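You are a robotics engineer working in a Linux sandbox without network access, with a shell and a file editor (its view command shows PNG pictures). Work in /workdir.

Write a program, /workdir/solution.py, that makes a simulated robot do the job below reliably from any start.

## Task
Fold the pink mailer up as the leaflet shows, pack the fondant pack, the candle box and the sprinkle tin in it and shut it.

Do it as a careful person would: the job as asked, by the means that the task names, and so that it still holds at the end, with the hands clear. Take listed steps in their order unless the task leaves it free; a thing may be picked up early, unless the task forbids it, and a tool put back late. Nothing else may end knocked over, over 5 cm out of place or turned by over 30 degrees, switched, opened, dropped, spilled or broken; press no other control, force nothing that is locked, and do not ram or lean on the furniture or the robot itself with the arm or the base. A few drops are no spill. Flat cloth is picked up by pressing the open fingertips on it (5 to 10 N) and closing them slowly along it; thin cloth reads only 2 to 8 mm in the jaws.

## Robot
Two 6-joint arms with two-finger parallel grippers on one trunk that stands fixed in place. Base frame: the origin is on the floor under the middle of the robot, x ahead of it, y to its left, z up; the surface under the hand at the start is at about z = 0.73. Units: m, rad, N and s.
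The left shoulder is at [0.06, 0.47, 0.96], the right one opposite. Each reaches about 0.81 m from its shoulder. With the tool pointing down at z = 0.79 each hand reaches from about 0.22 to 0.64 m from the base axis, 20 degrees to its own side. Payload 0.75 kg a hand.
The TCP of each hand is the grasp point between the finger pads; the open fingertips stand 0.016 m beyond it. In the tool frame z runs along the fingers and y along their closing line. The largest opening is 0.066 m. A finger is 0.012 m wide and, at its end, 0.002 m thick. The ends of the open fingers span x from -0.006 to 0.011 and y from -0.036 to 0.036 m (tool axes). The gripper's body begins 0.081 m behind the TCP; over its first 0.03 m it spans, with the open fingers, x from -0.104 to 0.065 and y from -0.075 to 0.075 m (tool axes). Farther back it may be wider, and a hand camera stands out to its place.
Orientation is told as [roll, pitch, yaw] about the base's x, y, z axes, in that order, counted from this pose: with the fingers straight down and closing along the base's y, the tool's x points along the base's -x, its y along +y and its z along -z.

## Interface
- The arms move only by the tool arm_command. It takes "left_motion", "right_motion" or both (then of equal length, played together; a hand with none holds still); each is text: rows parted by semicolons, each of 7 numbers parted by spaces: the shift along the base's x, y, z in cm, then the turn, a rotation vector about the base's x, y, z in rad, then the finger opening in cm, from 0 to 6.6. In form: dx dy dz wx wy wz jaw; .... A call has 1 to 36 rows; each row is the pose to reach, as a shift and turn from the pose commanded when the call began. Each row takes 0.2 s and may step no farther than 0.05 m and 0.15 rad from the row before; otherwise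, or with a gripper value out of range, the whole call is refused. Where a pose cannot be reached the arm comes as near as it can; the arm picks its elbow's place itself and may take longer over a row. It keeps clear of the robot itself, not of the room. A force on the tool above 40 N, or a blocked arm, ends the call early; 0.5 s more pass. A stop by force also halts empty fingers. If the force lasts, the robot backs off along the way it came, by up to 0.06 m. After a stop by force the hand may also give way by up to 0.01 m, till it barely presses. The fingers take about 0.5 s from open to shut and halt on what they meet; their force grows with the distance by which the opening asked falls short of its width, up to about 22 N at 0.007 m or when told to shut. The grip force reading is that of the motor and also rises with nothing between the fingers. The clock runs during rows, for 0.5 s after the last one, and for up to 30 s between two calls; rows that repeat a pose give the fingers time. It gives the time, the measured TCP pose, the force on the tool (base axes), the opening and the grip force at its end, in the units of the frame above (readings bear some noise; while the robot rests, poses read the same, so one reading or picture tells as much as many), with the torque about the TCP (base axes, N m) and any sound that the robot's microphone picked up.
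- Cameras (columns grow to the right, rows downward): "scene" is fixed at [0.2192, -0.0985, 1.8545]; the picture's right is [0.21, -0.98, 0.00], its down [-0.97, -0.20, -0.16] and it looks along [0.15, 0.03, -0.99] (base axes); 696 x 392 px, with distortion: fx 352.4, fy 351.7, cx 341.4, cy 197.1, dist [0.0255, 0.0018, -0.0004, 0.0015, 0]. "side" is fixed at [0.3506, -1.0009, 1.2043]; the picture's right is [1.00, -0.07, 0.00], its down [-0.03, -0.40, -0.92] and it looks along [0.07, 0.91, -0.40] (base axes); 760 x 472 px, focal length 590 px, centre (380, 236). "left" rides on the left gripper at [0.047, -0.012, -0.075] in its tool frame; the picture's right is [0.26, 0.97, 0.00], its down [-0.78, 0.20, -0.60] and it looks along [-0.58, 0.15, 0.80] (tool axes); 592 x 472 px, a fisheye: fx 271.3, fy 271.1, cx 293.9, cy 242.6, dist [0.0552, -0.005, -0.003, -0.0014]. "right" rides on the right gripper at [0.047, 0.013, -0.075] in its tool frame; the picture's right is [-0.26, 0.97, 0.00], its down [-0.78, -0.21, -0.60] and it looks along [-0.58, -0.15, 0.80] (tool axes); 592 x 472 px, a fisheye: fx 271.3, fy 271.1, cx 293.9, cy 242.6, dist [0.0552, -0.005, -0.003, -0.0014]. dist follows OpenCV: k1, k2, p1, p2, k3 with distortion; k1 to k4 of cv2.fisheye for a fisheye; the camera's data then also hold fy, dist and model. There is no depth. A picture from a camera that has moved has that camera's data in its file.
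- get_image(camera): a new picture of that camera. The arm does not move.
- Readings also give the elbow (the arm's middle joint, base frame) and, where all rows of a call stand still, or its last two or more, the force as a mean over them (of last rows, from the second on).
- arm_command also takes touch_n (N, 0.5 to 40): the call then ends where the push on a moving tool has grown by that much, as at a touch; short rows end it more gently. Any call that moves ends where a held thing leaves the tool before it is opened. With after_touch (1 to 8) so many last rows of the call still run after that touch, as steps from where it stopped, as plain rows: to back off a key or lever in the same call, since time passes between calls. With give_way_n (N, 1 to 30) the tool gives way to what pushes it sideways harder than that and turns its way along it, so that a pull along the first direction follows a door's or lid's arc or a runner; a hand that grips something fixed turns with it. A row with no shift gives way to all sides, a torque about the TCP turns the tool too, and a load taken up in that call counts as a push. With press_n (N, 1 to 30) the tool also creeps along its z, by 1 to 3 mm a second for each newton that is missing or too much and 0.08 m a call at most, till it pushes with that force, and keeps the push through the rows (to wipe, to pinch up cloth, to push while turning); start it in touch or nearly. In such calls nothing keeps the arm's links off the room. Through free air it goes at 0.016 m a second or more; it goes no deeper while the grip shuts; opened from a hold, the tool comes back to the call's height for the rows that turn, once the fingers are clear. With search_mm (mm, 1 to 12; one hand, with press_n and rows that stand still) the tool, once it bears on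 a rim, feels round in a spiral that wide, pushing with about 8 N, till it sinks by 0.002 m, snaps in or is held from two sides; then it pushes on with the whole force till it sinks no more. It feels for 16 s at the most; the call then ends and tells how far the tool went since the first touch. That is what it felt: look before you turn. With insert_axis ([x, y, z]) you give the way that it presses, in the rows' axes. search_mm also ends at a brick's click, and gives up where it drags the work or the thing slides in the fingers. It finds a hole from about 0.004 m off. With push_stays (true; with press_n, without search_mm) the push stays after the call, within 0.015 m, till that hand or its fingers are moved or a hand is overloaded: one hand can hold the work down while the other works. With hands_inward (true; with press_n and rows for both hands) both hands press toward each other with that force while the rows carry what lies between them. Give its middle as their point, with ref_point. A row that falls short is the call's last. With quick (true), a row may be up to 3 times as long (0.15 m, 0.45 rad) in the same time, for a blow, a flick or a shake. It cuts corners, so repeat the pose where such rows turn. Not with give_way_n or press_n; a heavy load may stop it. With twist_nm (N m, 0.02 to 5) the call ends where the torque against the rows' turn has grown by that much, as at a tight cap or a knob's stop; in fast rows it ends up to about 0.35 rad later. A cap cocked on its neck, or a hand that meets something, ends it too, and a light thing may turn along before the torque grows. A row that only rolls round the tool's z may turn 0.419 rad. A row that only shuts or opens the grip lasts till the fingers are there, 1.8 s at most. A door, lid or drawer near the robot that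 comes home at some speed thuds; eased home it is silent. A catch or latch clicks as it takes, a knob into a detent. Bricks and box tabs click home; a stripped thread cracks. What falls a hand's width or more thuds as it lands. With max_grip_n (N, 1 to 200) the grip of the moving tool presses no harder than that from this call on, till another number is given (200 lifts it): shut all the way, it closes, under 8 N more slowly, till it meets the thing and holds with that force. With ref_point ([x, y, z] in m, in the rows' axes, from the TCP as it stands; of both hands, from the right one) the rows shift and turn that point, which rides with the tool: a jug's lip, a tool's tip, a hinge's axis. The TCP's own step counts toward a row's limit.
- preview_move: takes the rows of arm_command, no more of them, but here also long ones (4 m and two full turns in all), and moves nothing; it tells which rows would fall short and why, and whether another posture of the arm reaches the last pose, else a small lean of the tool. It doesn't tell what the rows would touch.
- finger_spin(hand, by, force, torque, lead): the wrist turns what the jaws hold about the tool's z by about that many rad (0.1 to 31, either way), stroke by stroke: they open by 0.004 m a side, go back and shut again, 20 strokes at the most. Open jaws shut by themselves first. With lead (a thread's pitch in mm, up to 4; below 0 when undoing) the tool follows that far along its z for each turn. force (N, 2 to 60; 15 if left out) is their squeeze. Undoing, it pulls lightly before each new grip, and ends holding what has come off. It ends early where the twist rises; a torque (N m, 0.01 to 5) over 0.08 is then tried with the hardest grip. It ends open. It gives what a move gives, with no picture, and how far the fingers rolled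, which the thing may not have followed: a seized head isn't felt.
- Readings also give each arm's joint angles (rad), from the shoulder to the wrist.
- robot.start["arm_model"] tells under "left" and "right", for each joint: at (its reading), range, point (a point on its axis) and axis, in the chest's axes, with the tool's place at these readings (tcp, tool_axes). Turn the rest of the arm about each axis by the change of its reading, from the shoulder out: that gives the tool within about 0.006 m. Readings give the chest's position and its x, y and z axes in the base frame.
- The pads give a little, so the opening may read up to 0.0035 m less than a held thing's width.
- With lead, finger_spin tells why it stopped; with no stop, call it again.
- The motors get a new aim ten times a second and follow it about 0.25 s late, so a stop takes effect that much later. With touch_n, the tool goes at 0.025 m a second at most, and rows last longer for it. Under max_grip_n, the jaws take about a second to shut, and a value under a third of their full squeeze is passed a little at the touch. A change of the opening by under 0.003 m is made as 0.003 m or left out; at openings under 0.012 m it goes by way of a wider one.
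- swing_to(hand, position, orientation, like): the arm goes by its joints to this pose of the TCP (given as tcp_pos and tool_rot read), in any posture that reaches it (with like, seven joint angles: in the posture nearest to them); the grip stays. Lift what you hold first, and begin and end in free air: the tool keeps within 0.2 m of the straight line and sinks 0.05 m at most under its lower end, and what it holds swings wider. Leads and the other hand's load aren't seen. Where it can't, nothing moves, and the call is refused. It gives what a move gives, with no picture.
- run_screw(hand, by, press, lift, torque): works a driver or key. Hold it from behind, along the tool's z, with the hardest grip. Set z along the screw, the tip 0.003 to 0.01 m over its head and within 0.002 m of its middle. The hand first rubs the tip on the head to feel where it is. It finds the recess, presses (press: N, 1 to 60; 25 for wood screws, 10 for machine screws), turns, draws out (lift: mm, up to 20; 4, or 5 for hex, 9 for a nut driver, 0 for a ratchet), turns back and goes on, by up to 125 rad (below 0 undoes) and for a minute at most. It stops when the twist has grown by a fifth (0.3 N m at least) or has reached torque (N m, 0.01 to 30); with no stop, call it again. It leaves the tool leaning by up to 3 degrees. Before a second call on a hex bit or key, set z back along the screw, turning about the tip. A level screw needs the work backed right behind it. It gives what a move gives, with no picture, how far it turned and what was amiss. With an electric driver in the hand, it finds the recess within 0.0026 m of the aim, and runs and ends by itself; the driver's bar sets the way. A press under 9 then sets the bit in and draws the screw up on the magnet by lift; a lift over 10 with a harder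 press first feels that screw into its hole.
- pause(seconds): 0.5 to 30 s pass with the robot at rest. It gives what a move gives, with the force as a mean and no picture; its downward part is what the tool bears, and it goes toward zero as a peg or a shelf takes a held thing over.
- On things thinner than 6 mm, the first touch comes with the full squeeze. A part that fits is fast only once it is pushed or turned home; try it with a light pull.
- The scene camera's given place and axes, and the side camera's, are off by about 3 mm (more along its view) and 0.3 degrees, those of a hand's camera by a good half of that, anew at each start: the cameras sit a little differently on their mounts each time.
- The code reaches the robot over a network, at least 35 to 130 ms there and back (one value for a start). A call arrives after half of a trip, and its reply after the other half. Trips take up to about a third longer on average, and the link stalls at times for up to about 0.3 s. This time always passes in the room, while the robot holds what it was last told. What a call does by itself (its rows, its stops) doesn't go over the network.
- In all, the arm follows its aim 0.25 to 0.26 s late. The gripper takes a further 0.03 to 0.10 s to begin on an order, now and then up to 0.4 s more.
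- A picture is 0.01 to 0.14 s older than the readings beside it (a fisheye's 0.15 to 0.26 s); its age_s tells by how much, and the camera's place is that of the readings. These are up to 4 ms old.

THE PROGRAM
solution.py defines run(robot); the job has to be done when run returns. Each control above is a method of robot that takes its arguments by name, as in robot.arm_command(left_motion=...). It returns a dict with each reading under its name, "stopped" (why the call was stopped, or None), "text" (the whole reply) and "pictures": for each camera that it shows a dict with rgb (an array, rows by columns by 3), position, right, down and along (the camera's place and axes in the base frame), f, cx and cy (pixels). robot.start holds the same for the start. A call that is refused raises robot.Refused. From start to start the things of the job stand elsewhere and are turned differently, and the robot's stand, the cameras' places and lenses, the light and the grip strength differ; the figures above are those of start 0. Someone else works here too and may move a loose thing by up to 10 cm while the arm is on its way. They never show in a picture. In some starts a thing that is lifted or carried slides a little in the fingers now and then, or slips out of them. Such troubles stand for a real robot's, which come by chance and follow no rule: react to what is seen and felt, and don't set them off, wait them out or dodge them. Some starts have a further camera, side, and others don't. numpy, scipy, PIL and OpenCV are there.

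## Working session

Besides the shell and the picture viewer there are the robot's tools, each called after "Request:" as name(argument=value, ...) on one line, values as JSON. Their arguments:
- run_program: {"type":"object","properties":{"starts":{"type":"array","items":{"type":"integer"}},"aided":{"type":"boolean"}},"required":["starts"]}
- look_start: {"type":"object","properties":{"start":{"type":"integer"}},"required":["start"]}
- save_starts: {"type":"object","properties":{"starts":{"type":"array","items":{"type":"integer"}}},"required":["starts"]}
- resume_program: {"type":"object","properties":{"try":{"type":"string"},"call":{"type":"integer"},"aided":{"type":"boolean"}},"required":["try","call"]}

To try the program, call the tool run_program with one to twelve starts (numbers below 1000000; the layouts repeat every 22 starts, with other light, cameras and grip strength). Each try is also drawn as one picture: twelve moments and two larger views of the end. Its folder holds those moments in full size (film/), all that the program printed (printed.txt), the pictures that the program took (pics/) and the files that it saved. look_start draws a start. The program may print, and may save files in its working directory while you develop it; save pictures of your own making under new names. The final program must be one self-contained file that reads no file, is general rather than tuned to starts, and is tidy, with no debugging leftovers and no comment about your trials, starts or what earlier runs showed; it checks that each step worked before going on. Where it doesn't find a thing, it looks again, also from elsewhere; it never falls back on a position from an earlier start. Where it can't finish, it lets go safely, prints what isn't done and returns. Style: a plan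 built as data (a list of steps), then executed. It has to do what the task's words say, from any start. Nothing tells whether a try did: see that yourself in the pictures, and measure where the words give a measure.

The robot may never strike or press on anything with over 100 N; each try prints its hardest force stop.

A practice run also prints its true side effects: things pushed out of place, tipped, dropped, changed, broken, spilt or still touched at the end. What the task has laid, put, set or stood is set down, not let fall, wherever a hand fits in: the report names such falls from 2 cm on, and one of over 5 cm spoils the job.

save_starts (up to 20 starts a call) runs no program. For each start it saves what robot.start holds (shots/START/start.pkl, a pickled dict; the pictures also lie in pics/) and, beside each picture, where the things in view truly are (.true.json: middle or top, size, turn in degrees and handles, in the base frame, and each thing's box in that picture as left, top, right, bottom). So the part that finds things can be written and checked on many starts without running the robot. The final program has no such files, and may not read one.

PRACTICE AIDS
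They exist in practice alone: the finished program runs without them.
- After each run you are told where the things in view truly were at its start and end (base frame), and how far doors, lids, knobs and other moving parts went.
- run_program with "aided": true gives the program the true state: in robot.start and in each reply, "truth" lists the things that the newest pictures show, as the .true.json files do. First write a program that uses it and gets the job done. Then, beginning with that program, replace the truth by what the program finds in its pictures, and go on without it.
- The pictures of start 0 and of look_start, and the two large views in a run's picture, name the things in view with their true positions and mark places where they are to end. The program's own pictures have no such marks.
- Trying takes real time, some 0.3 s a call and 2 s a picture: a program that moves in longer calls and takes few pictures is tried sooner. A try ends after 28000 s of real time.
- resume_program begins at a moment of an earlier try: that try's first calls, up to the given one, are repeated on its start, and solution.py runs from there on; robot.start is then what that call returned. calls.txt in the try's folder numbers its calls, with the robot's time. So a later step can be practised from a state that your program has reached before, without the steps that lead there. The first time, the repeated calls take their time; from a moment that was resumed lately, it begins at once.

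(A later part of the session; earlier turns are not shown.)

Request:
run_program(starts=[220,221,222,223,224,225,226,227,228,229,230,231], aided=false)

```text
start 220: the program ran to its end; ended at 1305 s after 541 calls; force stops 0; side effects: none; picture: runs/077_start220/film.png
truly, at the start (base frame, m): pink mailer middle [0.299, -0.285, 0.731], turned -95.0 degrees; fondant pack middle [0.292, 0.153, 0.746], turned 178.0 degrees; pink mailer inside top [0.303, -0.286, 0.733], turned -95.0 degrees; candle box middle [0.297, 0.063, 0.746], turned -173.0 degrees; sprinkle tin middle [0.287, 0.243, 0.746], turned -177.0 degrees; goods board middle [0.292, 0.153, 0.734], turned -177.0 degrees; pink mailer left inner wall middle [0.317, -0.077, 0.731], turned to 0.0 degrees (shut 90.0, open 0.0); pink mailer back wall middle [0.395, -0.293, 0.731], turned to -0.0 degrees (shut 90.0, open 0.0); pink mailer lid middle [0.488, -0.301, 0.731], turned to -0.0 degrees (shut 90.0, open 0.0); pink mailer left wall top middle [0.314, -0.116, 0.731], turned to 0.0 degrees (shut 90.0, open 0.0); pink mailer right back ear middle [0.383, -0.409, 0.731], turned to 0.0 degrees (shut 90.0, open 0.0); pink mailer right lid wing middle [0.479, -0.41, 0.731], turned to 0.0 degrees (shut 90.0, open 0.0); pink mailer left lid wing middle [0.497, -0.192, 0.731], turned to 0.0 degrees (shut 90.0, open 0.0); pink mailer left back ear middle [0.403, -0.177, 0.731], turned to 0.0 degrees (shut 90.0, open 0.0); pink mailer tuck flap middle [0.578, -0.309, 0.731], turned to -0.0 degrees (shut 90.0, open 0.0); pink mailer left outer wall middle [0.31, -0.156, 0.731], turned to -0.0 degrees (shut 90.0, open 0.0)
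truly, at the end (base frame, m): pink mailer middle [0.336, -0.171, 0.731], turned -96.0 degrees; fondant pack middle [0.347, -0.201, 0.741], turned -6.0 degrees; pink mailer inside top [0.34, -0.171, 0.733], turned -96.0 degrees; candle box middle [0.348, -0.14, 0.741], turned -6.0 degrees; sprinkle tin middle [0.358, -0.171, 0.758], turned -53.0 degrees; goods board middle [0.293, 0.152, 0.734], turned -177.0 degrees; pink mailer right wall top middle [0.326, -0.26, 0.804], turned to 94.2 degrees (shut 90.0, open 0.0); pink mailer right outer wall middle [0.326, -0.264, 0.768], turned to 89.7 degrees (shut 90.0, open 0.0); pink mailer right front ear middle [0.294, -0.257, 0.767], turned to 89.5 degrees (shut 90.0, open 0.0); pink mailer right inner wall middle [0.327, -0.257, 0.768], turned to 85.2 degrees (shut 90.0, open 0.0); pink mailer right back ear middle [0.358, -0.264, 0.766], turned to 89.5 degrees (shut 90.0, open 0.0); pink mailer right lid wing middle [0.329, -0.25, 0.775], turned to 96.0 degrees (shut 90.0, open 0.0); pink mailer left wall top middle [0.346, -0.081, 0.804], turned to 93.4 degrees (shut 90.0, open 0.0); pink mailer left front ear middle [0.313, -0.078, 0.767], turned to 90.0 degrees (shut 90.0, open 0.0); pink mailer left outer wall middle [0.346, -0.078, 0.768], turned to 89.7 degrees (shut 90.0, open 0.0); pink mailer lid middle [0.336, -0.171, 0.802], turned to 91.1 degrees (shut 90.0, open 0.0)
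truly, parts that move: pink mailer left inner wall turns from 90 (shut) to 0 (open) degrees: 0 at the start, 0 to 108.7 on the way, 86.1 at the end; pink mailer back wall turns from 90 (shut) to 0 (open) degrees: -0 at the start, -0 to 137.9 on the way, 91 at the end; pink mailer lid turns from 90 (shut) to 0 (open) degrees: -0 at the start, -6.9 to 91.3 on the way, 91.1 at the end; pink mailer left wall top turns from 90 (shut) to 0 (open) degrees: 0 at the start, -0.3 to 97.6 on the way, 93.4 at the end; pink mailer right back ear turns from 90 (shut) to 0 (open) degrees: 0 at the start, -1 to 155.9 on the way, 89.5 at the end; pink mailer right lid wing turns from 90 (shut) to 0 (open) degrees: 0 at the start, -1.5 to 161.8 on the way, 96 at the end; pink mailer left lid wing turns from 90 (shut) to 0 (open) degrees: 0 at the start, -28.8 to 157.3 on the way, 93.2 at the end; pink mailer left back ear turns from 90 (shut) to 0 (open) degrees: 0 at the start, -4.7 to 155.6 on the way, 90 at the end
pack the sprinkle tin: the left arm stopped short (stopped in row 4 (left hand): the held thing left the tool; the commanded pose is now the measured one)
The mailer is packed and shut.

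start 221: the program ran to its end; ended at 1340 s after 548 calls; force stops 0; side effects: none; picture: runs/077_start221/film.png
truly, at the start (base frame, m): pink mailer middle [0.335, -0.217, 0.731], turned -118.0 degrees; fondant pack middle [0.411, 0.199, 0.746], turned 54.0 degrees; pink mailer inside top [0.339, -0.219, 0.733], turned -118.0 degrees; candle box middle [0.333, 0.245, 0.746], turned 63.0 degrees; sprinkle tin middle [0.488, 0.153, 0.746], turned 59.0 degrees; pink mailer left outer wall middle [0.395, -0.101, 0.731], turned to -0.0 degrees (shut 90.0, open 0.0); pink mailer left back ear middle [0.472, -0.157, 0.731], turned to 0.0 degrees (shut 90.0, open 0.0); pink mailer back wall middle [0.42, -0.261, 0.731], turned to -0.0 degrees (shut 90.0, open 0.0); pink mailer left wall top middle [0.414, -0.066, 0.731], turned to 0.0 degrees (shut 90.0, open 0.0); pink mailer left front ear middle [0.306, -0.07, 0.731], turned to -0.0 degrees (shut 90.0, open 0.0); pink mailer front wall middle [0.251, -0.173, 0.731], turned to 0.0 degrees (shut 90.0, open 0.0); pink mailer left inner wall middle [0.432, -0.031, 0.731], turned to 0.0 degrees (shut 90.0, open 0.0); goods board middle [0.411, 0.199, 0.734], turned 59.0 degrees; pink mailer left lid wing middle [0.554, -0.208, 0.731], turned to 0.0 degrees (shut 90.0, open 0.0); pink mailer lid middle [0.503, -0.304, 0.731], turned to -0.0 degrees (shut 90.0, open 0.0); pink mailer right outer wall middle [0.275, -0.332, 0.731], turned to -0.0 degrees (shut 90.0, open 0.0)
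truly, at the end (base frame, m): pink mailer middle [0.332, -0.165, 0.731], turned -97.0 degrees; fondant pack middle [0.339, -0.198, 0.741], turned 173.0 degrees; pink mailer inside top [0.336, -0.165, 0.733], turned -97.0 degrees; candle box middle [0.342, -0.137, 0.741], turned 174.0 degrees; sprinkle tin middle [0.351, -0.17, 0.758], turned 55.0 degrees; goods board middle [0.411, 0.199, 0.734], turned 59.0 degrees; pink mailer right wall top middle [0.322, -0.254, 0.804], turned to 93.9 degrees (shut 90.0, open 0.0); pink mailer right outer wall middle [0.321, -0.257, 0.768], turned to 89.6 degrees (shut 90.0, open 0.0); pink mailer right front ear middle [0.289, -0.25, 0.767], turned to 89.5 degrees (shut 90.0, open 0.0); pink mailer right inner wall middle [0.322, -0.25, 0.768], turned to 85.5 degrees (shut 90.0, open 0.0); pink mailer right lid wing middle [0.324, -0.244, 0.775], turned to 94.4 degrees (shut 90.0, open 0.0); pink mailer right back ear middle [0.353, -0.258, 0.766], turned to 89.5 degrees (shut 90.0, open 0.0); pink mailer left wall top middle [0.342, -0.075, 0.804], turned to 94.0 degrees (shut 90.0, open 0.0); pink mailer left front ear middle [0.309, -0.071, 0.767], turned to 89.9 degrees (shut 90.0, open 0.0); pink mailer left outer wall middle [0.343, -0.072, 0.768], turned to 89.7 degrees (shut 90.0, open 0.0); pink mailer left inner wall middle [0.342, -0.079, 0.768], turned to 85.4 degrees (shut 90.0, open 0.0)
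truly, parts that move: pink mailer left outer wall turns from 90 (shut) to 0 (open) degrees: -0 at the start, -0.4 to 90.4 on the way, 89.7 at the end; pink mailer left back ear turns from 90 (shut) to 0 (open) degrees: 0 at the start, -4.1 to 150.8 on the way, 89.5 at the end; pink mailer back wall turns from 90 (shut) to 0 (open) degrees: -0 at the start, -0 to 137.4 on the way, 91 at the end; pink mailer left wall top turns from 90 (shut) to 0 (open) degrees: 0 at the start, -0.3 to 98.2 on the way, 94 at the end; pink mailer left front ear turns from 90 (shut) to 0 (open) degrees: -0 at the start, -16.6 to 164.7 on the way, 89.9 at the end; pink mailer front wall turns from 90 (shut) to 0 (open) degrees: 0 at the start, 0 to 144 on the way, 89.3 at the end; pink mailer left inner wall turns from 90 (shut) to 0 (open) degrees: 0 at the start, 0 to 109.3 on the way, 85.4 at the end; pink mailer left lid wing turns from 90 (shut) to 0 (open) degrees: 0 at the start, -29.2 to 153.8 on the way, 91 at the end
lift the front wall: the card is not bent far enough
The mailer is packed and shut.

start 222: the program ran to its end; ended at 1436 s after 597 calls; force stops 0; side effects: none; picture: runs/077_start222/film.png
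truly, at the start (base frame, m): pink mailer middle [0.278, -0.087, 0.731], turned -104.0 degrees; fondant pack middle [0.436, 0.239, 0.746], turned -142.0 degrees; pink mailer inside top [0.282, -0.088, 0.733], turned -104.0 degrees; candle box middle [0.498, 0.173, 0.746], turned -133.0 degrees; sprinkle tin middle [0.375, 0.305, 0.746], turned -137.0 degrees; pink mailer front wall middle [0.186, -0.063, 0.731], turned to 0.0 degrees (shut 90.0, open 0.0); pink mailer back wall middle [0.371, -0.111, 0.731], turned to -0.0 degrees (shut 90.0, open 0.0); pink mailer left outer wall middle [0.311, 0.039, 0.731], turned to -0.0 degrees (shut 90.0, open 0.0); pink mailer left front ear middle [0.216, 0.049, 0.731], turned to -0.0 degrees (shut 90.0, open 0.0); pink mailer left back ear middle [0.399, 0.003, 0.731], turned to 0.0 degrees (shut 90.0, open 0.0); pink mailer left wall top middle [0.321, 0.078, 0.731], turned to 0.0 degrees (shut 90.0, open 0.0); pink mailer right outer wall middle [0.246, -0.213, 0.731], turned to -0.0 degrees (shut 90.0, open 0.0); pink mailer right front ear middle [0.158, -0.176, 0.731], turned to -0.0 degrees (shut 90.0, open 0.0); pink mailer right back ear middle [0.341, -0.223, 0.731], turned to 0.0 degrees (shut 90.0, open 0.0); pink mailer left inner wall middle [0.33, 0.116, 0.731], turned to 0.0 degrees (shut 90.0, open 0.0); pink mailer lid middle [0.462, -0.134, 0.731], turned to -0.0 degrees (shut 90.0, open 0.0)
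truly, at the end (base frame, m): pink mailer middle [0.335, -0.169, 0.731], turned -97.0 degrees; fondant pack middle [0.344, -0.203, 0.741], turned -7.0 degrees; pink mailer inside top [0.339, -0.17, 0.733], turned -97.0 degrees; candle box middle [0.35, -0.139, 0.741], turned -6.0 degrees; sprinkle tin middle [0.354, -0.171, 0.758], turned -151.0 degrees; goods board middle [0.438, 0.238, 0.734], turned -137.0 degrees; pink mailer right wall top middle [0.324, -0.259, 0.804], turned to 93.9 degrees (shut 90.0, open 0.0); pink mailer right outer wall middle [0.324, -0.262, 0.768], turned to 89.6 degrees (shut 90.0, open 0.0); pink mailer right front ear middle [0.292, -0.255, 0.767], turned to 89.5 degrees (shut 90.0, open 0.0); pink mailer right inner wall middle [0.325, -0.255, 0.768], turned to 85.5 degrees (shut 90.0, open 0.0); pink mailer right back ear middle [0.356, -0.262, 0.766], turned to 89.5 degrees (shut 90.0, open 0.0); pink mailer right lid wing middle [0.327, -0.248, 0.775], turned to 95.2 degrees (shut 90.0, open 0.0); pink mailer left wall top middle [0.345, -0.079, 0.804], turned to 93.5 degrees (shut 90.0, open 0.0); pink mailer left front ear middle [0.313, -0.076, 0.767], turned to 89.8 degrees (shut 90.0, open 0.0); pink mailer left outer wall middle [0.346, -0.076, 0.768], turned to 89.7 degrees (shut 90.0, open 0.0); pink mailer left inner wall middle [0.345, -0.083, 0.768], turned to 85.9 degrees (shut 90.0, open 0.0)
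truly, parts that move: pink mailer front wall turns from 90 (shut) to 0 (open) degrees: 0 at the start, 0 to 144.1 on the way, 89.3 at the end; pink mailer back wall turns from 90 (shut) to 0 (open) degrees: -0 at the start, -0 to 136.6 on the way, 91 at the end; pink mailer left outer wall turns from 90 (shut) to 0 (open) degrees: -0 at the start, -0.2 to 90.4 on the way, 89.7 at the end; pink mailer left front ear turns from 90 (shut) to 0 (open) degrees: -0 at the start, -17.1 to 164.2 on the way, 89.8 at the end; pink mailer left back ear turns from 90 (shut) to 0 (open) degrees: 0 at the start, -3 to 150.3 on the way, 89.5 at the end; pink mailer left wall top turns from 90 (shut) to 0 (open) degrees: 0 at the start, -0.3 to 98.2 on the way, 93.5 at the end; pink mailer right outer wall turns from 90 (shut) to 0 (open) degrees: -0 at the start, -0 to 90.4 on the way, 89.6 at the end; pink mailer right front ear turns from 90 (shut) to 0 (open) degrees: -0 at the start, -17.1 to 159.5 on the way, 89.5 at the end
lift the front wall: the card is not bent far enough
pack the fondant pack: the left arm stopped short (stopped in row 4 (left hand): the held thing left the tool; the commanded pose is now the measured one)
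The mailer is packed and shut.

start 223: the program ran to its end; ended at 1339 s after 571 calls; force stops 2, the hardest at 41 N; side effects: none; picture: runs/077_start223/film.png
truly, at the start (base frame, m): pink mailer middle [0.361, -0.303, 0.731], turned -83.0 degrees; fondant pack middle [0.397, 0.067, 0.746], turned -99.0 degrees; pink mailer inside top [0.365, -0.303, 0.733], turned -83.0 degrees; candle box middle [0.486, 0.06, 0.746], turned -90.0 degrees; sprinkle tin middle [0.307, 0.074, 0.746], turned -94.0 degrees; goods board middle [0.397, 0.067, 0.734], turned -94.0 degrees; pink mailer right outer wall middle [0.377, -0.432, 0.731], turned to -0.0 degrees (shut 90.0, open 0.0); pink mailer front wall middle [0.266, -0.315, 0.731], turned to 0.0 degrees (shut 90.0, open 0.0); pink mailer right front ear middle [0.282, -0.431, 0.731], turned to -0.0 degrees (shut 90.0, open 0.0); pink mailer right wall top middle [0.382, -0.472, 0.731], turned to 0.0 degrees (shut 90.0, open 0.0); pink mailer back wall middle [0.456, -0.291, 0.731], turned to -0.0 degrees (shut 90.0, open 0.0); pink mailer right back ear middle [0.469, -0.407, 0.731], turned to 0.0 degrees (shut 90.0, open 0.0); pink mailer left inner wall middle [0.334, -0.096, 0.731], turned to 0.0 degrees (shut 90.0, open 0.0); pink mailer right inner wall middle [0.387, -0.511, 0.731], turned to 0.0 degrees (shut 90.0, open 0.0); pink mailer left wall top middle [0.339, -0.135, 0.731], turned to 0.0 degrees (shut 90.0, open 0.0); pink mailer left outer wall middle [0.344, -0.174, 0.731], turned to -0.0 degrees (shut 90.0, open 0.0)
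truly, at the end (base frame, m): pink mailer middle [0.324, -0.178, 0.732], turned -98.0 degrees; fondant pack middle [0.335, -0.21, 0.741], turned -8.0 degrees; pink mailer inside top [0.328, -0.179, 0.733], turned -98.0 degrees; candle box middle [0.335, -0.147, 0.741], turned -8.0 degrees; sprinkle tin middle [0.344, -0.18, 0.758], turned -8.0 degrees; pink mailer right wall top middle [0.312, -0.267, 0.804], turned to 94.7 degrees (shut 90.0, open 0.0); goods board middle [0.397, 0.066, 0.734], turned -94.0 degrees; pink mailer right outer wall middle [0.312, -0.271, 0.768], turned to 89.7 degrees (shut 90.0, open 0.0); pink mailer right front ear middle [0.28, -0.263, 0.767], turned to 89.5 degrees (shut 90.0, open 0.0); pink mailer right inner wall middle [0.313, -0.264, 0.768], turned to 84.7 degrees (shut 90.0, open 0.0); pink mailer right back ear middle [0.344, -0.272, 0.766], turned to 89.5 degrees (shut 90.0, open 0.0); pink mailer right lid wing middle [0.315, -0.256, 0.775], turned to 96.4 degrees (shut 90.0, open 0.0); pink mailer left wall top middle [0.336, -0.089, 0.804], turned to 94.8 degrees (shut 90.0, open 0.0); pink mailer left front ear middle [0.304, -0.084, 0.767], turned to 89.5 degrees (shut 90.0, open 0.0); pink mailer left outer wall middle [0.337, -0.085, 0.768], turned to 89.7 degrees (shut 90.0, open 0.0); pink mailer lid middle [0.325, -0.178, 0.802], turned to 91.1 degrees (shut 90.0, open 0.0)
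truly, parts that move: pink mailer right outer wall turns from 90 (shut) to 0 (open) degrees: -0 at the start, -0 to 90.4 on the way, 89.7 at the end; pink mailer front wall turns from 90 (shut) to 0 (open) degrees: 0 at the start, 0 to 142.3 on the way, 89.3 at the end; pink mailer right front ear turns from 90 (shut) to 0 (open) degrees: -0 at the start, -12.4 to 157 on the way, 89.5 at the end; pink mailer right wall top turns from 90 (shut) to 0 (open) degrees: 0 at the start, -1.1 to 95 on the way, 94.7 at the end; pink mailer back wall turns from 90 (shut) to 0 (open) degrees: -0 at the start, -0 to 137.8 on the way, 91 at the end; pink mailer right back ear turns from 90 (shut) to 0 (open) degrees: 0 at the start, -1 to 154.1 on the way, 89.5 at the end; pink mailer left inner wall turns from 90 (shut) to 0 (open) degrees: 0 at the start, 0 to 110.4 on the way, 85.2 at the end; pink mailer right inner wall turns from 90 (shut) to 0 (open) degrees: 0 at the start, 0 to 110.5 on the way, 84.7 at the end
lift the back wall: the card is not bent far enough
lift the front wall: the card is not bent far enough
The mailer is packed and shut.

start 224: the program ran to its end; ended at 1333 s after 540 calls; force stops 0; side effects: none; picture: runs/077_start224/film.png
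truly, at the start (base frame, m): pink mailer middle [0.372, -0.265, 0.731], turned -89.0 degrees; fondant pack middle [0.588, 0.151, 0.746], turned 8.0 degrees; pink mailer inside top [0.376, -0.265, 0.733], turned -89.0 degrees; candle box middle [0.568, 0.239, 0.746], turned 17.0 degrees; sprinkle tin middle [0.609, 0.064, 0.746], turned 13.0 degrees; pink mailer left front ear middle [0.275, -0.15, 0.731], turned to -0.0 degrees (shut 90.0, open 0.0); pink mailer left outer wall middle [0.369, -0.135, 0.731], turned to -0.0 degrees (shut 90.0, open 0.0); pink mailer left wall top middle [0.368, -0.095, 0.731], turned to 0.0 degrees (shut 90.0, open 0.0); pink mailer left inner wall middle [0.367, -0.056, 0.731], turned to 0.0 degrees (shut 90.0, open 0.0); pink mailer front wall middle [0.276, -0.267, 0.731], turned to -0.0 degrees (shut 90.0, open 0.0); pink mailer left back ear middle [0.463, -0.147, 0.731], turned to 0.0 degrees (shut 90.0, open 0.0); pink mailer back wall middle [0.467, -0.263, 0.731], turned to 0.0 degrees (shut 90.0, open 0.0); pink mailer right front ear middle [0.28, -0.383, 0.731], turned to 0.0 degrees (shut 90.0, open 0.0); pink mailer left lid wing middle [0.559, -0.152, 0.731], turned to 0.0 degrees (shut 90.0, open 0.0); pink mailer right outer wall middle [0.374, -0.395, 0.731], turned to 0.0 degrees (shut 90.0, open 0.0); goods board middle [0.588, 0.151, 0.734], turned 13.0 degrees
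truly, at the end (base frame, m): pink mailer middle [0.329, -0.171, 0.731], turned -98.0 degrees; fondant pack middle [0.341, -0.206, 0.741], turned -8.0 degrees; pink mailer inside top [0.333, -0.171, 0.733], turned -98.0 degrees; candle box middle [0.342, -0.144, 0.741], turned -8.0 degrees; sprinkle tin middle [0.349, -0.177, 0.758], turned 28.0 degrees; pink mailer right wall top middle [0.317, -0.26, 0.804], turned to 94.1 degrees (shut 90.0, open 0.0); pink mailer right outer wall middle [0.317, -0.264, 0.768], turned to 89.6 degrees (shut 90.0, open 0.0); pink mailer right front ear middle [0.284, -0.256, 0.767], turned to 89.5 degrees (shut 90.0, open 0.0); pink mailer right inner wall middle [0.318, -0.257, 0.768], turned to 85.3 degrees (shut 90.0, open 0.0); pink mailer right back ear middle [0.349, -0.264, 0.766], turned to 89.5 degrees (shut 90.0, open 0.0); pink mailer right lid wing middle [0.32, -0.25, 0.775], turned to 95.8 degrees (shut 90.0, open 0.0); pink mailer left wall top middle [0.341, -0.082, 0.804], turned to 93.9 degrees (shut 90.0, open 0.0); pink mailer left front ear middle [0.308, -0.077, 0.767], turned to 89.5 degrees (shut 90.0, open 0.0); pink mailer left outer wall middle [0.342, -0.078, 0.768], turned to 89.6 degrees (shut 90.0, open 0.0); pink mailer left inner wall middle [0.341, -0.085, 0.768], turned to 85.5 degrees (shut 90.0, open 0.0); pink mailer lid middle [0.329, -0.171, 0.802], turned to 91.0 degrees (shut 90.0, open 0.0)
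truly, parts that move: pink mailer left front ear turns from 90 (shut) to 0 (open) degrees: -0 at the start, -12.7 to 165.1 on the way, 89.5 at the end; pink mailer left outer wall turns from 90 (shut) to 0 (open) degrees: -0 at the start, -0.2 to 90.4 on the way, 89.6 at the end; pink mailer left wall top turns from 90 (shut) to 0 (open) degrees: 0 at the start, -0.3 to 98.2 on the way, 93.9 at the end; pink mailer left inner wall turns from 90 (shut) to 0 (open) degrees: 0 at the start, 0 to 110.1 on the way, 85.5 at the end; pink mailer front wall turns from 90 (shut) to 0 (open) degrees: -0 at the start, -0 to 142.5 on the way, 89.3 at the end; pink mailer left back ear turns from 90 (shut) to 0 (open) degrees: 0 at the start, -5.8 to 153.8 on the way, 89.5 at the end; pink mailer back wall turns from 90 (shut) to 0 (open) degrees: 0 at the start, 0 to 138.5 on the way, 91 at the end; pink mailer right front ear turns from 90 (shut) to 0 (open) degrees: 0 at the start, -12.7 to 159.3 on the way, 89.5 at the end
lift the front wall: the card is not bent far enough
The mailer is packed and shut.

start 225: the program ran to its end; ended at 1386 s after 564 calls; force stops 0; side effects: none; picture: runs/077_start225/film.png
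truly, at the start (base frame, m): pink mailer middle [0.372, -0.189, 0.731], turned -105.0 degrees; fondant pack middle [0.503, 0.256, 0.746], turned -27.0 degrees; pink mailer inside top [0.376, -0.19, 0.733], turned -105.0 degrees; candle box middle [0.537, 0.339, 0.746], turned -18.0 degrees; sprinkle tin middle [0.469, 0.173, 0.746], turned -22.0 degrees; pink mailer front wall middle [0.28, -0.164, 0.731], turned to 0.0 degrees (shut 90.0, open 0.0); pink mailer left front ear middle [0.31, -0.052, 0.731], turned to -0.0 degrees (shut 90.0, open 0.0); pink mailer left outer wall middle [0.405, -0.063, 0.731], turned to -0.0 degrees (shut 90.0, open 0.0); goods board middle [0.503, 0.256, 0.734], turned -22.0 degrees; pink mailer left wall top middle [0.415, -0.024, 0.731], turned to 0.0 degrees (shut 90.0, open 0.0); pink mailer back wall middle [0.465, -0.213, 0.731], turned to -0.0 degrees (shut 90.0, open 0.0); pink mailer right front ear middle [0.251, -0.277, 0.731], turned to -0.0 degrees (shut 90.0, open 0.0); pink mailer left back ear middle [0.493, -0.1, 0.731], turned to 0.0 degrees (shut 90.0, open 0.0); pink mailer left inner wall middle [0.425, 0.014, 0.731], turned to 0.0 degrees (shut 90.0, open 0.0); pink mailer right outer wall middle [0.339, -0.314, 0.731], turned to -0.0 degrees (shut 90.0, open 0.0); pink mailer right wall top middle [0.329, -0.353, 0.731], turned to 0.0 degrees (shut 90.0, open 0.0)
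truly, at the end (base frame, m): pink mailer middle [0.328, -0.178, 0.731], turned -97.0 degrees; fondant pack middle [0.337, -0.209, 0.741], turned 0.0 degrees; pink mailer inside top [0.332, -0.179, 0.733], turned -97.0 degrees; candle box middle [0.34, -0.148, 0.741], turned -15.0 degrees; sprinkle tin middle [0.345, -0.18, 0.758], turned -29.0 degrees; pink mailer right wall top middle [0.317, -0.268, 0.804], turned to 94.3 degrees (shut 90.0, open 0.0); pink mailer right outer wall middle [0.316, -0.271, 0.768], turned to 89.7 degrees (shut 90.0, open 0.0); pink mailer right front ear middle [0.284, -0.264, 0.767], turned to 89.5 degrees (shut 90.0, open 0.0); pink mailer right inner wall middle [0.317, -0.264, 0.768], turned to 85.1 degrees (shut 90.0, open 0.0); pink mailer right lid wing middle [0.319, -0.258, 0.775], turned to 95.0 degrees (shut 90.0, open 0.0); pink mailer right back ear middle [0.348, -0.272, 0.766], turned to 89.5 degrees (shut 90.0, open 0.0); goods board middle [0.503, 0.256, 0.734], turned -22.0 degrees; pink mailer left wall top middle [0.339, -0.089, 0.804], turned to 93.1 degrees (shut 90.0, open 0.0); pink mailer left front ear middle [0.306, -0.085, 0.767], turned to 90.0 degrees (shut 90.0, open 0.0); pink mailer lid middle [0.328, -0.178, 0.802], turned to 91.1 degrees (shut 90.0, open 0.0); pink mailer left outer wall middle [0.339, -0.086, 0.768], turned to 89.7 degrees (shut 90.0, open 0.0)
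truly, parts that move: pink mailer front wall turns from 90 (shut) to 0 (open) degrees: 0 at the start, 0 to 142.2 on the way, 89.3 at the end; pink mailer left front ear turns from 90 (shut) to 0 (open) degrees: -0 at the start, -12.1 to 164 on the way, 90 at the end; pink mailer left outer wall turns from 90 (shut) to 0 (open) degrees: -0 at the start, -2.7 to 90.4 on the way, 89.7 at the end; pink mailer left wall top turns from 90 (shut) to 0 (open) degrees: 0 at the start, -0.3 to 98.7 on the way, 93.1 at the end; pink mailer back wall turns from 90 (shut) to 0 (open) degrees: -0 at the start, -0 to 137.9 on the way, 91 at the end; pink mailer right front ear turns from 90 (shut) to 0 (open) degrees: -0 at the start, -12.1 to 160.1 on the way, 89.5 at the end; pink mailer left back ear turns from 90 (shut) to 0 (open) degrees: 0 at the start, -4.7 to 148.8 on the way, 89.5 at the end; pink mailer left inner wall turns from 90 (shut) to 0 (open) degrees: 0 at the start, 0 to 108.3 on the way, 86.3 at the end
lift the front wall: the card is not bent far enough
The mailer is packed and shut.

start 226: the program ran to its end; ended at 1385 s after 561 calls; force stops 0; side effects: none; picture: runs/077_start226/film.png
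truly, at the start (base frame, m): pink mailer middle [0.339, -0.312, 0.731], turned -89.0 degrees; fondant pack middle [0.538, 0.056, 0.746], turned 172.0 degrees; pink mailer inside top [0.343, -0.312, 0.733], turned -89.0 degrees; candle box middle [0.534, -0.034, 0.746], turned -179.0 degrees; sprinkle tin middle [0.542, 0.146, 0.746], turned 177.0 degrees; pink mailer left inner wall middle [0.336, -0.103, 0.731], turned to 0.0 degrees (shut 90.0, open 0.0); pink mailer back wall middle [0.435, -0.311, 0.731], turned to -0.0 degrees (shut 90.0, open 0.0); pink mailer left back ear middle [0.431, -0.194, 0.731], turned to 0.0 degrees (shut 90.0, open 0.0); pink mailer left wall top middle [0.336, -0.142, 0.731], turned to 0.0 degrees (shut 90.0, open 0.0); pink mailer lid middle [0.529, -0.309, 0.731], turned to -0.0 degrees (shut 90.0, open 0.0); pink mailer left outer wall middle [0.337, -0.182, 0.731], turned to -0.0 degrees (shut 90.0, open 0.0); pink mailer left lid wing middle [0.527, -0.2, 0.731], turned to 0.0 degrees (shut 90.0, open 0.0); pink mailer right back ear middle [0.435, -0.427, 0.731], turned to 0.0 degrees (shut 90.0, open 0.0); goods board middle [0.538, 0.056, 0.734], turned 177.0 degrees; pink mailer right lid wing middle [0.53, -0.418, 0.731], turned to 0.0 degrees (shut 90.0, open 0.0); pink mailer right outer wall middle [0.342, -0.442, 0.731], turned to -0.0 degrees (shut 90.0, open 0.0)
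truly, at the end (base frame, m): pink mailer middle [0.328, -0.16, 0.731], turned -97.0 degrees; fondant pack middle [0.339, -0.194, 0.741], turned 171.0 degrees; pink mailer inside top [0.332, -0.16, 0.733], turned -97.0 degrees; candle box middle [0.338, -0.131, 0.741], turned 173.0 degrees; sprinkle tin middle [0.347, -0.162, 0.758], turned 168.0 degrees; pink mailer right wall top middle [0.316, -0.249, 0.804], turned to 93.5 degrees (shut 90.0, open 0.0); pink mailer right outer wall middle [0.315, -0.253, 0.768], turned to 89.6 degrees (shut 90.0, open 0.0); pink mailer right front ear middle [0.283, -0.245, 0.767], turned to 89.5 degrees (shut 90.0, open 0.0); pink mailer right inner wall middle [0.316, -0.246, 0.768], turned to 85.9 degrees (shut 90.0, open 0.0); pink mailer right back ear middle [0.347, -0.253, 0.766], turned to 89.5 degrees (shut 90.0, open 0.0); pink mailer right lid wing middle [0.319, -0.239, 0.775], turned to 95.0 degrees (shut 90.0, open 0.0); pink mailer left wall top middle [0.339, -0.07, 0.804], turned to 93.7 degrees (shut 90.0, open 0.0); pink mailer left front ear middle [0.307, -0.066, 0.767], turned to 89.5 degrees (shut 90.0, open 0.0); pink mailer left outer wall middle [0.34, -0.067, 0.768], turned to 89.6 degrees (shut 90.0, open 0.0); pink mailer left inner wall middle [0.339, -0.074, 0.768], turned to 85.7 degrees (shut 90.0, open 0.0); pink mailer left lid wing middle [0.339, -0.081, 0.775], turned to 93.7 degrees (shut 90.0, open 0.0)
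truly, parts that move: pink mailer left inner wall turns from 90 (shut) to 0 (open) degrees: 0 at the start, 0 to 110.9 on the way, 85.7 at the end; pink mailer back wall turns from 90 (shut) to 0 (open) degrees: -0 at the start, -0 to 138.8 on the way, 91 at the end; pink mailer left back ear turns from 90 (shut) to 0 (open) degrees: 0 at the start, -6.3 to 150.6 on the way, 89.5 at the end; pink mailer left wall top turns from 90 (shut) to 0 (open) degrees: 0 at the start, -0.3 to 98.2 on the way, 93.7 at the end; pink mailer lid turns from 90 (shut) to 0 (open) degrees: -0 at the start, -7.3 to 91.3 on the way, 91 at the end; pink mailer left outer wall turns from 90 (shut) to 0 (open) degrees: -0 at the start, -0.7 to 90.4 on the way, 89.6 at the end; pink mailer left lid wing turns from 90 (shut) to 0 (open) degrees: 0 at the start, -34.5 to 157.8 on the way, 93.7 at the end; pink mailer right back ear turns from 90 (shut) to 0 (open) degrees: 0 at the start, -0.8 to 156.4 on the way, 89.5 at the end
lift the front wall: the card is not bent far enough
The mailer is packed and shut.

start 227: the program ran to its end; ended at 1353 s after 572 calls; force stops 0; side effects: none; picture: runs/077_start227/film.png
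truly, at the start (base frame, m): pink mailer middle [0.306, -0.347, 0.731], turned -146.0 degrees; fondant pack middle [0.413, 0.142, 0.746], turned -50.0 degrees; pink mailer inside top [0.308, -0.351, 0.733], turned -146.0 degrees; candle box middle [0.477, 0.206, 0.746], turned -41.0 degrees; sprinkle tin middle [0.35, 0.078, 0.746], turned -45.0 degrees; goods board middle [0.413, 0.142, 0.734], turned -45.0 degrees; pink mailer left outer wall middle [0.414, -0.274, 0.731], turned to -0.0 degrees (shut 90.0, open 0.0); pink mailer left back ear middle [0.455, -0.36, 0.731], turned to 0.0 degrees (shut 90.0, open 0.0); pink mailer back wall middle [0.36, -0.426, 0.731], turned to -0.0 degrees (shut 90.0, open 0.0); pink mailer left wall top middle [0.447, -0.252, 0.731], turned to 0.0 degrees (shut 90.0, open 0.0); pink mailer left front ear middle [0.349, -0.204, 0.731], turned to -0.0 degrees (shut 90.0, open 0.0); pink mailer front wall middle [0.253, -0.269, 0.731], turned to 0.0 degrees (shut 90.0, open 0.0); pink mailer left inner wall middle [0.479, -0.23, 0.731], turned to 0.0 degrees (shut 90.0, open 0.0); pink mailer left lid wing middle [0.503, -0.442, 0.731], turned to 0.0 degrees (shut 90.0, open 0.0); pink mailer lid middle [0.413, -0.504, 0.731], turned to -0.0 degrees (shut 90.0, open 0.0); pink mailer right back ear middle [0.263, -0.491, 0.731], turned to -0.0 degrees (shut 90.0, open 0.0)
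truly, at the end (base frame, m): pink mailer middle [0.331, -0.17, 0.731], turned -96.0 degrees; fondant pack middle [0.341, -0.204, 0.741], turned 1.0 degrees; pink mailer inside top [0.335, -0.171, 0.733], turned -96.0 degrees; candle box middle [0.343, -0.143, 0.741], turned -6.0 degrees; sprinkle tin middle [0.351, -0.175, 0.758], turned 38.0 degrees; goods board middle [0.413, 0.142, 0.734], turned -45.0 degrees; pink mailer right wall top middle [0.321, -0.26, 0.804], turned to 94.7 degrees (shut 90.0, open 0.0); pink mailer right outer wall middle [0.321, -0.263, 0.768], turned to 89.7 degrees (shut 90.0, open 0.0); pink mailer right inner wall middle [0.321, -0.256, 0.768], turned to 84.7 degrees (shut 90.0, open 0.0); pink mailer right back ear middle [0.353, -0.263, 0.766], turned to 89.5 degrees (shut 90.0, open 0.0); pink mailer right lid wing middle [0.324, -0.249, 0.775], turned to 95.5 degrees (shut 90.0, open 0.0); pink mailer left wall top middle [0.341, -0.081, 0.804], turned to 94.7 degrees (shut 90.0, open 0.0); pink mailer left front ear middle [0.308, -0.077, 0.767], turned to 89.5 degrees (shut 90.0, open 0.0); pink mailer left outer wall middle [0.341, -0.077, 0.768], turned to 89.7 degrees (shut 90.0, open 0.0); pink mailer left inner wall middle [0.341, -0.084, 0.768], turned to 84.8 degrees (shut 90.0, open 0.0); pink mailer left lid wing middle [0.341, -0.09, 0.775], turned to 92.2 degrees (shut 90.0, open 0.0)
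truly, parts that move: pink mailer left outer wall turns from 90 (shut) to 0 (open) degrees: -0 at the start, -1.3 to 90.4 on the way, 89.7 at the end; pink mailer left back ear turns from 90 (shut) to 0 (open) degrees: 0 at the start, -6.3 to 147 on the way, 89.5 at the end; pink mailer back wall turns from 90 (shut) to 0 (open) degrees: -0 at the start, -0 to 138.9 on the way, 91 at the end; pink mailer left wall top turns from 90 (shut) to 0 (open) degrees: 0 at the start, -0.3 to 99.2 on the way, 94.7 at the end; pink mailer left front ear turns from 90 (shut) to 0 (open) degrees: -0 at the start, -9.7 to 164.4 on the way, 89.5 at the end; pink mailer front wall turns from 90 (shut) to 0 (open) degrees: 0 at the start, 0 to 141.1 on the way, 89.3 at the end; pink mailer left inner wall turns from 90 (shut) to 0 (open) degrees: 0 at the start, 0 to 108.6 on the way, 84.8 at the end; pink mailer left lid wing turns from 90 (shut) to 0 (open) degrees: 0 at the start, -32.3 to 155.5 on the way, 92.2 at the end
lift the back wall: the card is not bent far enough
lift the front wall: the card is not bent far enough
The mailer is packed and shut.

start 228: the program ran to its end; ended at 1429 s after 595 calls; force stops 0; side effects: none; picture: runs/077_start228/film.png
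truly, at the start (base frame, m): pink mailer middle [0.371, -0.272, 0.731], turned -106.0 degrees; fondant pack middle [0.364, 0.128, 0.746], turned 90.0 degrees; pink mailer inside top [0.375, -0.273, 0.733], turned -106.0 degrees; candle box middle [0.274, 0.12, 0.746], turned 99.0 degrees; sprinkle tin middle [0.454, 0.136, 0.746], turned 95.0 degrees; pink mailer front wall middle [0.28, -0.245, 0.731], turned to 0.0 degrees (shut 90.0, open 0.0); pink mailer back wall middle [0.463, -0.299, 0.731], turned to -0.0 degrees (shut 90.0, open 0.0); pink mailer right outer wall middle [0.334, -0.396, 0.731], turned to -0.0 degrees (shut 90.0, open 0.0); pink mailer left outer wall middle [0.408, -0.147, 0.731], turned to -0.0 degrees (shut 90.0, open 0.0); pink mailer right front ear middle [0.248, -0.357, 0.731], turned to -0.0 degrees (shut 90.0, open 0.0); pink mailer right back ear middle [0.429, -0.41, 0.731], turned to 0.0 degrees (shut 90.0, open 0.0); pink mailer left front ear middle [0.314, -0.133, 0.731], turned to -0.0 degrees (shut 90.0, open 0.0); pink mailer left back ear middle [0.495, -0.187, 0.731], turned to 0.0 degrees (shut 90.0, open 0.0); pink mailer right wall top middle [0.323, -0.435, 0.731], turned to 0.0 degrees (shut 90.0, open 0.0); pink mailer left wall top middle [0.419, -0.109, 0.731], turned to 0.0 degrees (shut 90.0, open 0.0); pink mailer lid middle [0.553, -0.325, 0.731], turned to -0.0 degrees (shut 90.0, open 0.0)
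truly, at the end (base frame, m): pink mailer middle [0.326, -0.175, 0.731], turned -98.0 degrees; fondant pack middle [0.332, -0.208, 0.741], turned 173.0 degrees; pink mailer inside top [0.33, -0.176, 0.733], turned -98.0 degrees; candle box middle [0.339, -0.147, 0.741], turned 172.0 degrees; sprinkle tin middle [0.344, -0.177, 0.758], turned 91.0 degrees; goods board middle [0.367, 0.125, 0.734], turned 95.0 degrees; pink mailer right wall top middle [0.315, -0.264, 0.804], turned to 94.5 degrees (shut 90.0, open 0.0); pink mailer right outer wall middle [0.314, -0.268, 0.768], turned to 89.7 degrees (shut 90.0, open 0.0); pink mailer right front ear middle [0.282, -0.26, 0.767], turned to 89.5 degrees (shut 90.0, open 0.0); pink mailer right inner wall middle [0.315, -0.261, 0.768], turned to 84.9 degrees (shut 90.0, open 0.0); pink mailer right back ear middle [0.346, -0.269, 0.766], turned to 89.5 degrees (shut 90.0, open 0.0); pink mailer right lid wing middle [0.317, -0.253, 0.775], turned to 96.5 degrees (shut 90.0, open 0.0); pink mailer left wall top middle [0.338, -0.086, 0.804], turned to 93.4 degrees (shut 90.0, open 0.0); pink mailer left front ear middle [0.306, -0.082, 0.767], turned to 89.8 degrees (shut 90.0, open 0.0); pink mailer lid middle [0.327, -0.175, 0.802], turned to 91.1 degrees (shut 90.0, open 0.0); pink mailer left outer wall middle [0.339, -0.082, 0.768], turned to 89.6 degrees (shut 90.0, open 0.0)
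truly, parts that move: pink mailer front wall turns from 90 (shut) to 0 (open) degrees: 0 at the start, 0 to 143.2 on the way, 89.3 at the end; pink mailer back wall turns from 90 (shut) to 0 (open) degrees: -0 at the start, -0 to 138.8 on the way, 91 at the end; pink mailer right outer wall turns from 90 (shut) to 0 (open) degrees: -0 at the start, -0 to 90.4 on the way, 89.7 at the end; pink mailer left outer wall turns from 90 (shut) to 0 (open) degrees: -0 at the start, -1.5 to 90.3 on the way, 89.6 at the end; pink mailer right front ear turns from 90 (shut) to 0 (open) degrees: -0 at the start, -14.3 to 160.7 on the way, 89.5 at the end; pink mailer right back ear turns from 90 (shut) to 0 (open) degrees: 0 at the start, -0.8 to 156.4 on the way, 89.5 at the end; pink mailer left front ear turns from 90 (shut) to 0 (open) degrees: -0 at the start, -14.3 to 164.7 on the way, 89.8 at the end; pink mailer left back ear turns from 90 (shut) to 0 (open) degrees: 0 at the start, -6.2 to 150.5 on the way, 89.5 at the end
roll the right wall over: the tabs of the right wall were not heard to click home
pack the candle box: the candle box is not in the hand
The mailer is packed and shut.

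start 229: the program ran to its end; ended at 1391 s after 579 calls; force stops 1, the hardest at 42 N; side effects: none; picture: runs/077_start229/film.png
truly, at the start (base frame, m): pink mailer middle [0.438, -0.268, 0.731], turned -119.0 degrees; fondant pack middle [0.464, 0.159, 0.746], turned -160.0 degrees; pink mailer inside top [0.442, -0.27, 0.733], turned -119.0 degrees; candle box middle [0.503, 0.078, 0.746], turned -151.0 degrees; sprinkle tin middle [0.426, 0.24, 0.746], turned -155.0 degrees; goods board middle [0.464, 0.159, 0.734], turned -155.0 degrees; pink mailer front wall middle [0.355, -0.222, 0.731], turned to 0.0 degrees (shut 90.0, open 0.0); pink mailer left front ear middle [0.412, -0.12, 0.731], turned to -0.0 degrees (shut 90.0, open 0.0); pink mailer left inner wall middle [0.54, -0.085, 0.731], turned to 0.0 degrees (shut 90.0, open 0.0); pink mailer left wall top middle [0.521, -0.119, 0.731], turned to 0.0 degrees (shut 90.0, open 0.0); pink mailer right front ear middle [0.299, -0.324, 0.731], turned to -0.0 degrees (shut 90.0, open 0.0); pink mailer left outer wall middle [0.501, -0.154, 0.731], turned to -0.0 degrees (shut 90.0, open 0.0); pink mailer right outer wall middle [0.375, -0.381, 0.731], turned to -0.0 degrees (shut 90.0, open 0.0); pink mailer right wall top middle [0.356, -0.416, 0.731], turned to 0.0 degrees (shut 90.0, open 0.0); pink mailer back wall middle [0.522, -0.314, 0.731], turned to -0.0 degrees (shut 90.0, open 0.0); pink mailer left back ear middle [0.577, -0.212, 0.731], turned to 0.0 degrees (shut 90.0, open 0.0)
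truly, at the end (base frame, m): pink mailer middle [0.333, -0.167, 0.732], turned -97.0 degrees; fondant pack middle [0.344, -0.199, 0.741], turned -8.0 degrees; pink mailer inside top [0.337, -0.167, 0.733], turned -97.0 degrees; candle box middle [0.346, -0.138, 0.741], turned 179.0 degrees; sprinkle tin middle [0.351, -0.169, 0.758], turned -163.0 degrees; pink mailer right wall top middle [0.321, -0.256, 0.804], turned to 94.3 degrees (shut 90.0, open 0.0); goods board middle [0.466, 0.158, 0.734], turned -155.0 degrees; pink mailer right outer wall middle [0.321, -0.26, 0.768], turned to 89.7 degrees (shut 90.0, open 0.0); pink mailer right front ear middle [0.289, -0.252, 0.767], turned to 89.5 degrees (shut 90.0, open 0.0); pink mailer right inner wall middle [0.322, -0.253, 0.768], turned to 85.1 degrees (shut 90.0, open 0.0); pink mailer right back ear middle [0.353, -0.26, 0.766], turned to 89.5 degrees (shut 90.0, open 0.0); pink mailer right lid wing middle [0.324, -0.246, 0.775], turned to 95.0 degrees (shut 90.0, open 0.0); pink mailer left wall top middle [0.344, -0.077, 0.804], turned to 94.7 degrees (shut 90.0, open 0.0); pink mailer left front ear middle [0.311, -0.073, 0.767], turned to 89.5 degrees (shut 90.0, open 0.0); pink mailer left outer wall middle [0.344, -0.074, 0.768], turned to 89.7 degrees (shut 90.0, open 0.0); pink mailer left inner wall middle [0.343, -0.081, 0.768], turned to 84.8 degrees (shut 90.0, open 0.0)
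truly, parts that move: pink mailer front wall turns from 90 (shut) to 0 (open) degrees: 0 at the start, 0 to 143.3 on the way, 89.3 at the end; pink mailer left front ear turns from 90 (shut) to 0 (open) degrees: -0 at the start, -14.5 to 164.1 on the way, 89.5 at the end; pink mailer left inner wall turns from 90 (shut) to 0 (open) degrees: 0 at the start, 0 to 108.6 on the way, 84.8 at the end; pink mailer left wall top turns from 90 (shut) to 0 (open) degrees: 0 at the start, -1.1 to 98.2 on the way, 94.7 at the end; pink mailer right front ear turns from 90 (shut) to 0 (open) degrees: -0 at the start, -14.5 to 160.1 on the way, 89.5 at the end; pink mailer left outer wall turns from 90 (shut) to 0 (open) degrees: -0 at the start, -0.2 to 90.4 on the way, 89.7 at the end; pink mailer right outer wall turns from 90 (shut) to 0 (open) degrees: -0 at the start, -0 to 90.4 on the way, 89.7 at the end; pink mailer right wall top turns from 90 (shut) to 0 (open) degrees: 0 at the start, -1.4 to 95 on the way, 94.3 at the end
lift the back wall: the card is not bent far enough
lift the front wall: the card is not bent far enough
The mailer is packed and shut.

start 230: the program ran to its end; ended at 1415 s after 590 calls; force stops 0; side effects: none; picture: runs/077_start230/film.png
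truly, at the start (base frame, m): pink mailer middle [0.288, -0.285, 0.731], turned -88.0 degrees; fondant pack middle [0.411, 0.116, 0.746], turned -118.0 degrees; pink mailer inside top [0.292, -0.285, 0.733], turned -88.0 degrees; candle box middle [0.493, 0.081, 0.746], turned -109.0 degrees; sprinkle tin middle [0.328, 0.152, 0.746], turned -113.0 degrees; pink mailer left back ear middle [0.379, -0.166, 0.731], turned to 0.0 degrees (shut 90.0, open 0.0); pink mailer back wall middle [0.384, -0.282, 0.731], turned to -0.0 degrees (shut 90.0, open 0.0); pink mailer left outer wall middle [0.284, -0.155, 0.731], turned to -0.0 degrees (shut 90.0, open 0.0); pink mailer left wall top middle [0.283, -0.115, 0.731], turned to 0.0 degrees (shut 90.0, open 0.0); pink mailer left lid wing middle [0.474, -0.17, 0.731], turned to 0.0 degrees (shut 90.0, open 0.0); pink mailer lid middle [0.478, -0.279, 0.731], turned to -0.0 degrees (shut 90.0, open 0.0); pink mailer left inner wall middle [0.282, -0.076, 0.731], turned to 0.0 degrees (shut 90.0, open 0.0); pink mailer left front ear middle [0.191, -0.172, 0.731], turned to -0.0 degrees (shut 90.0, open 0.0); pink mailer front wall middle [0.193, -0.288, 0.731], turned to 0.0 degrees (shut 90.0, open 0.0); pink mailer right back ear middle [0.386, -0.399, 0.731], turned to 0.0 degrees (shut 90.0, open 0.0); pink mailer right outer wall middle [0.292, -0.415, 0.731], turned to -0.0 degrees (shut 90.0, open 0.0)
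truly, at the end (base frame, m): pink mailer middle [0.33, -0.176, 0.731], turned -98.0 degrees; fondant pack middle [0.34, -0.207, 0.741], turned -8.0 degrees; pink mailer inside top [0.334, -0.177, 0.733], turned -98.0 degrees; candle box middle [0.341, -0.146, 0.741], turned -7.0 degrees; sprinkle tin middle [0.348, -0.176, 0.758], turned -37.0 degrees; goods board middle [0.411, 0.116, 0.734], turned -113.0 degrees; pink mailer right wall top middle [0.318, -0.265, 0.804], turned to 93.8 degrees (shut 90.0, open 0.0); pink mailer right outer wall middle [0.318, -0.269, 0.768], turned to 89.6 degrees (shut 90.0, open 0.0); pink mailer right front ear middle [0.286, -0.261, 0.767], turned to 89.5 degrees (shut 90.0, open 0.0); pink mailer right inner wall middle [0.319, -0.262, 0.768], turned to 85.7 degrees (shut 90.0, open 0.0); pink mailer right back ear middle [0.35, -0.27, 0.766], turned to 89.5 degrees (shut 90.0, open 0.0); pink mailer right lid wing middle [0.321, -0.254, 0.775], turned to 96.4 degrees (shut 90.0, open 0.0); pink mailer left wall top middle [0.342, -0.087, 0.804], turned to 93.8 degrees (shut 90.0, open 0.0); pink mailer left front ear middle [0.31, -0.082, 0.767], turned to 89.5 degrees (shut 90.0, open 0.0); pink mailer lid middle [0.331, -0.176, 0.802], turned to 91.1 degrees (shut 90.0, open 0.0); pink mailer left outer wall middle [0.343, -0.083, 0.768], turned to 89.6 degrees (shut 90.0, open 0.0)
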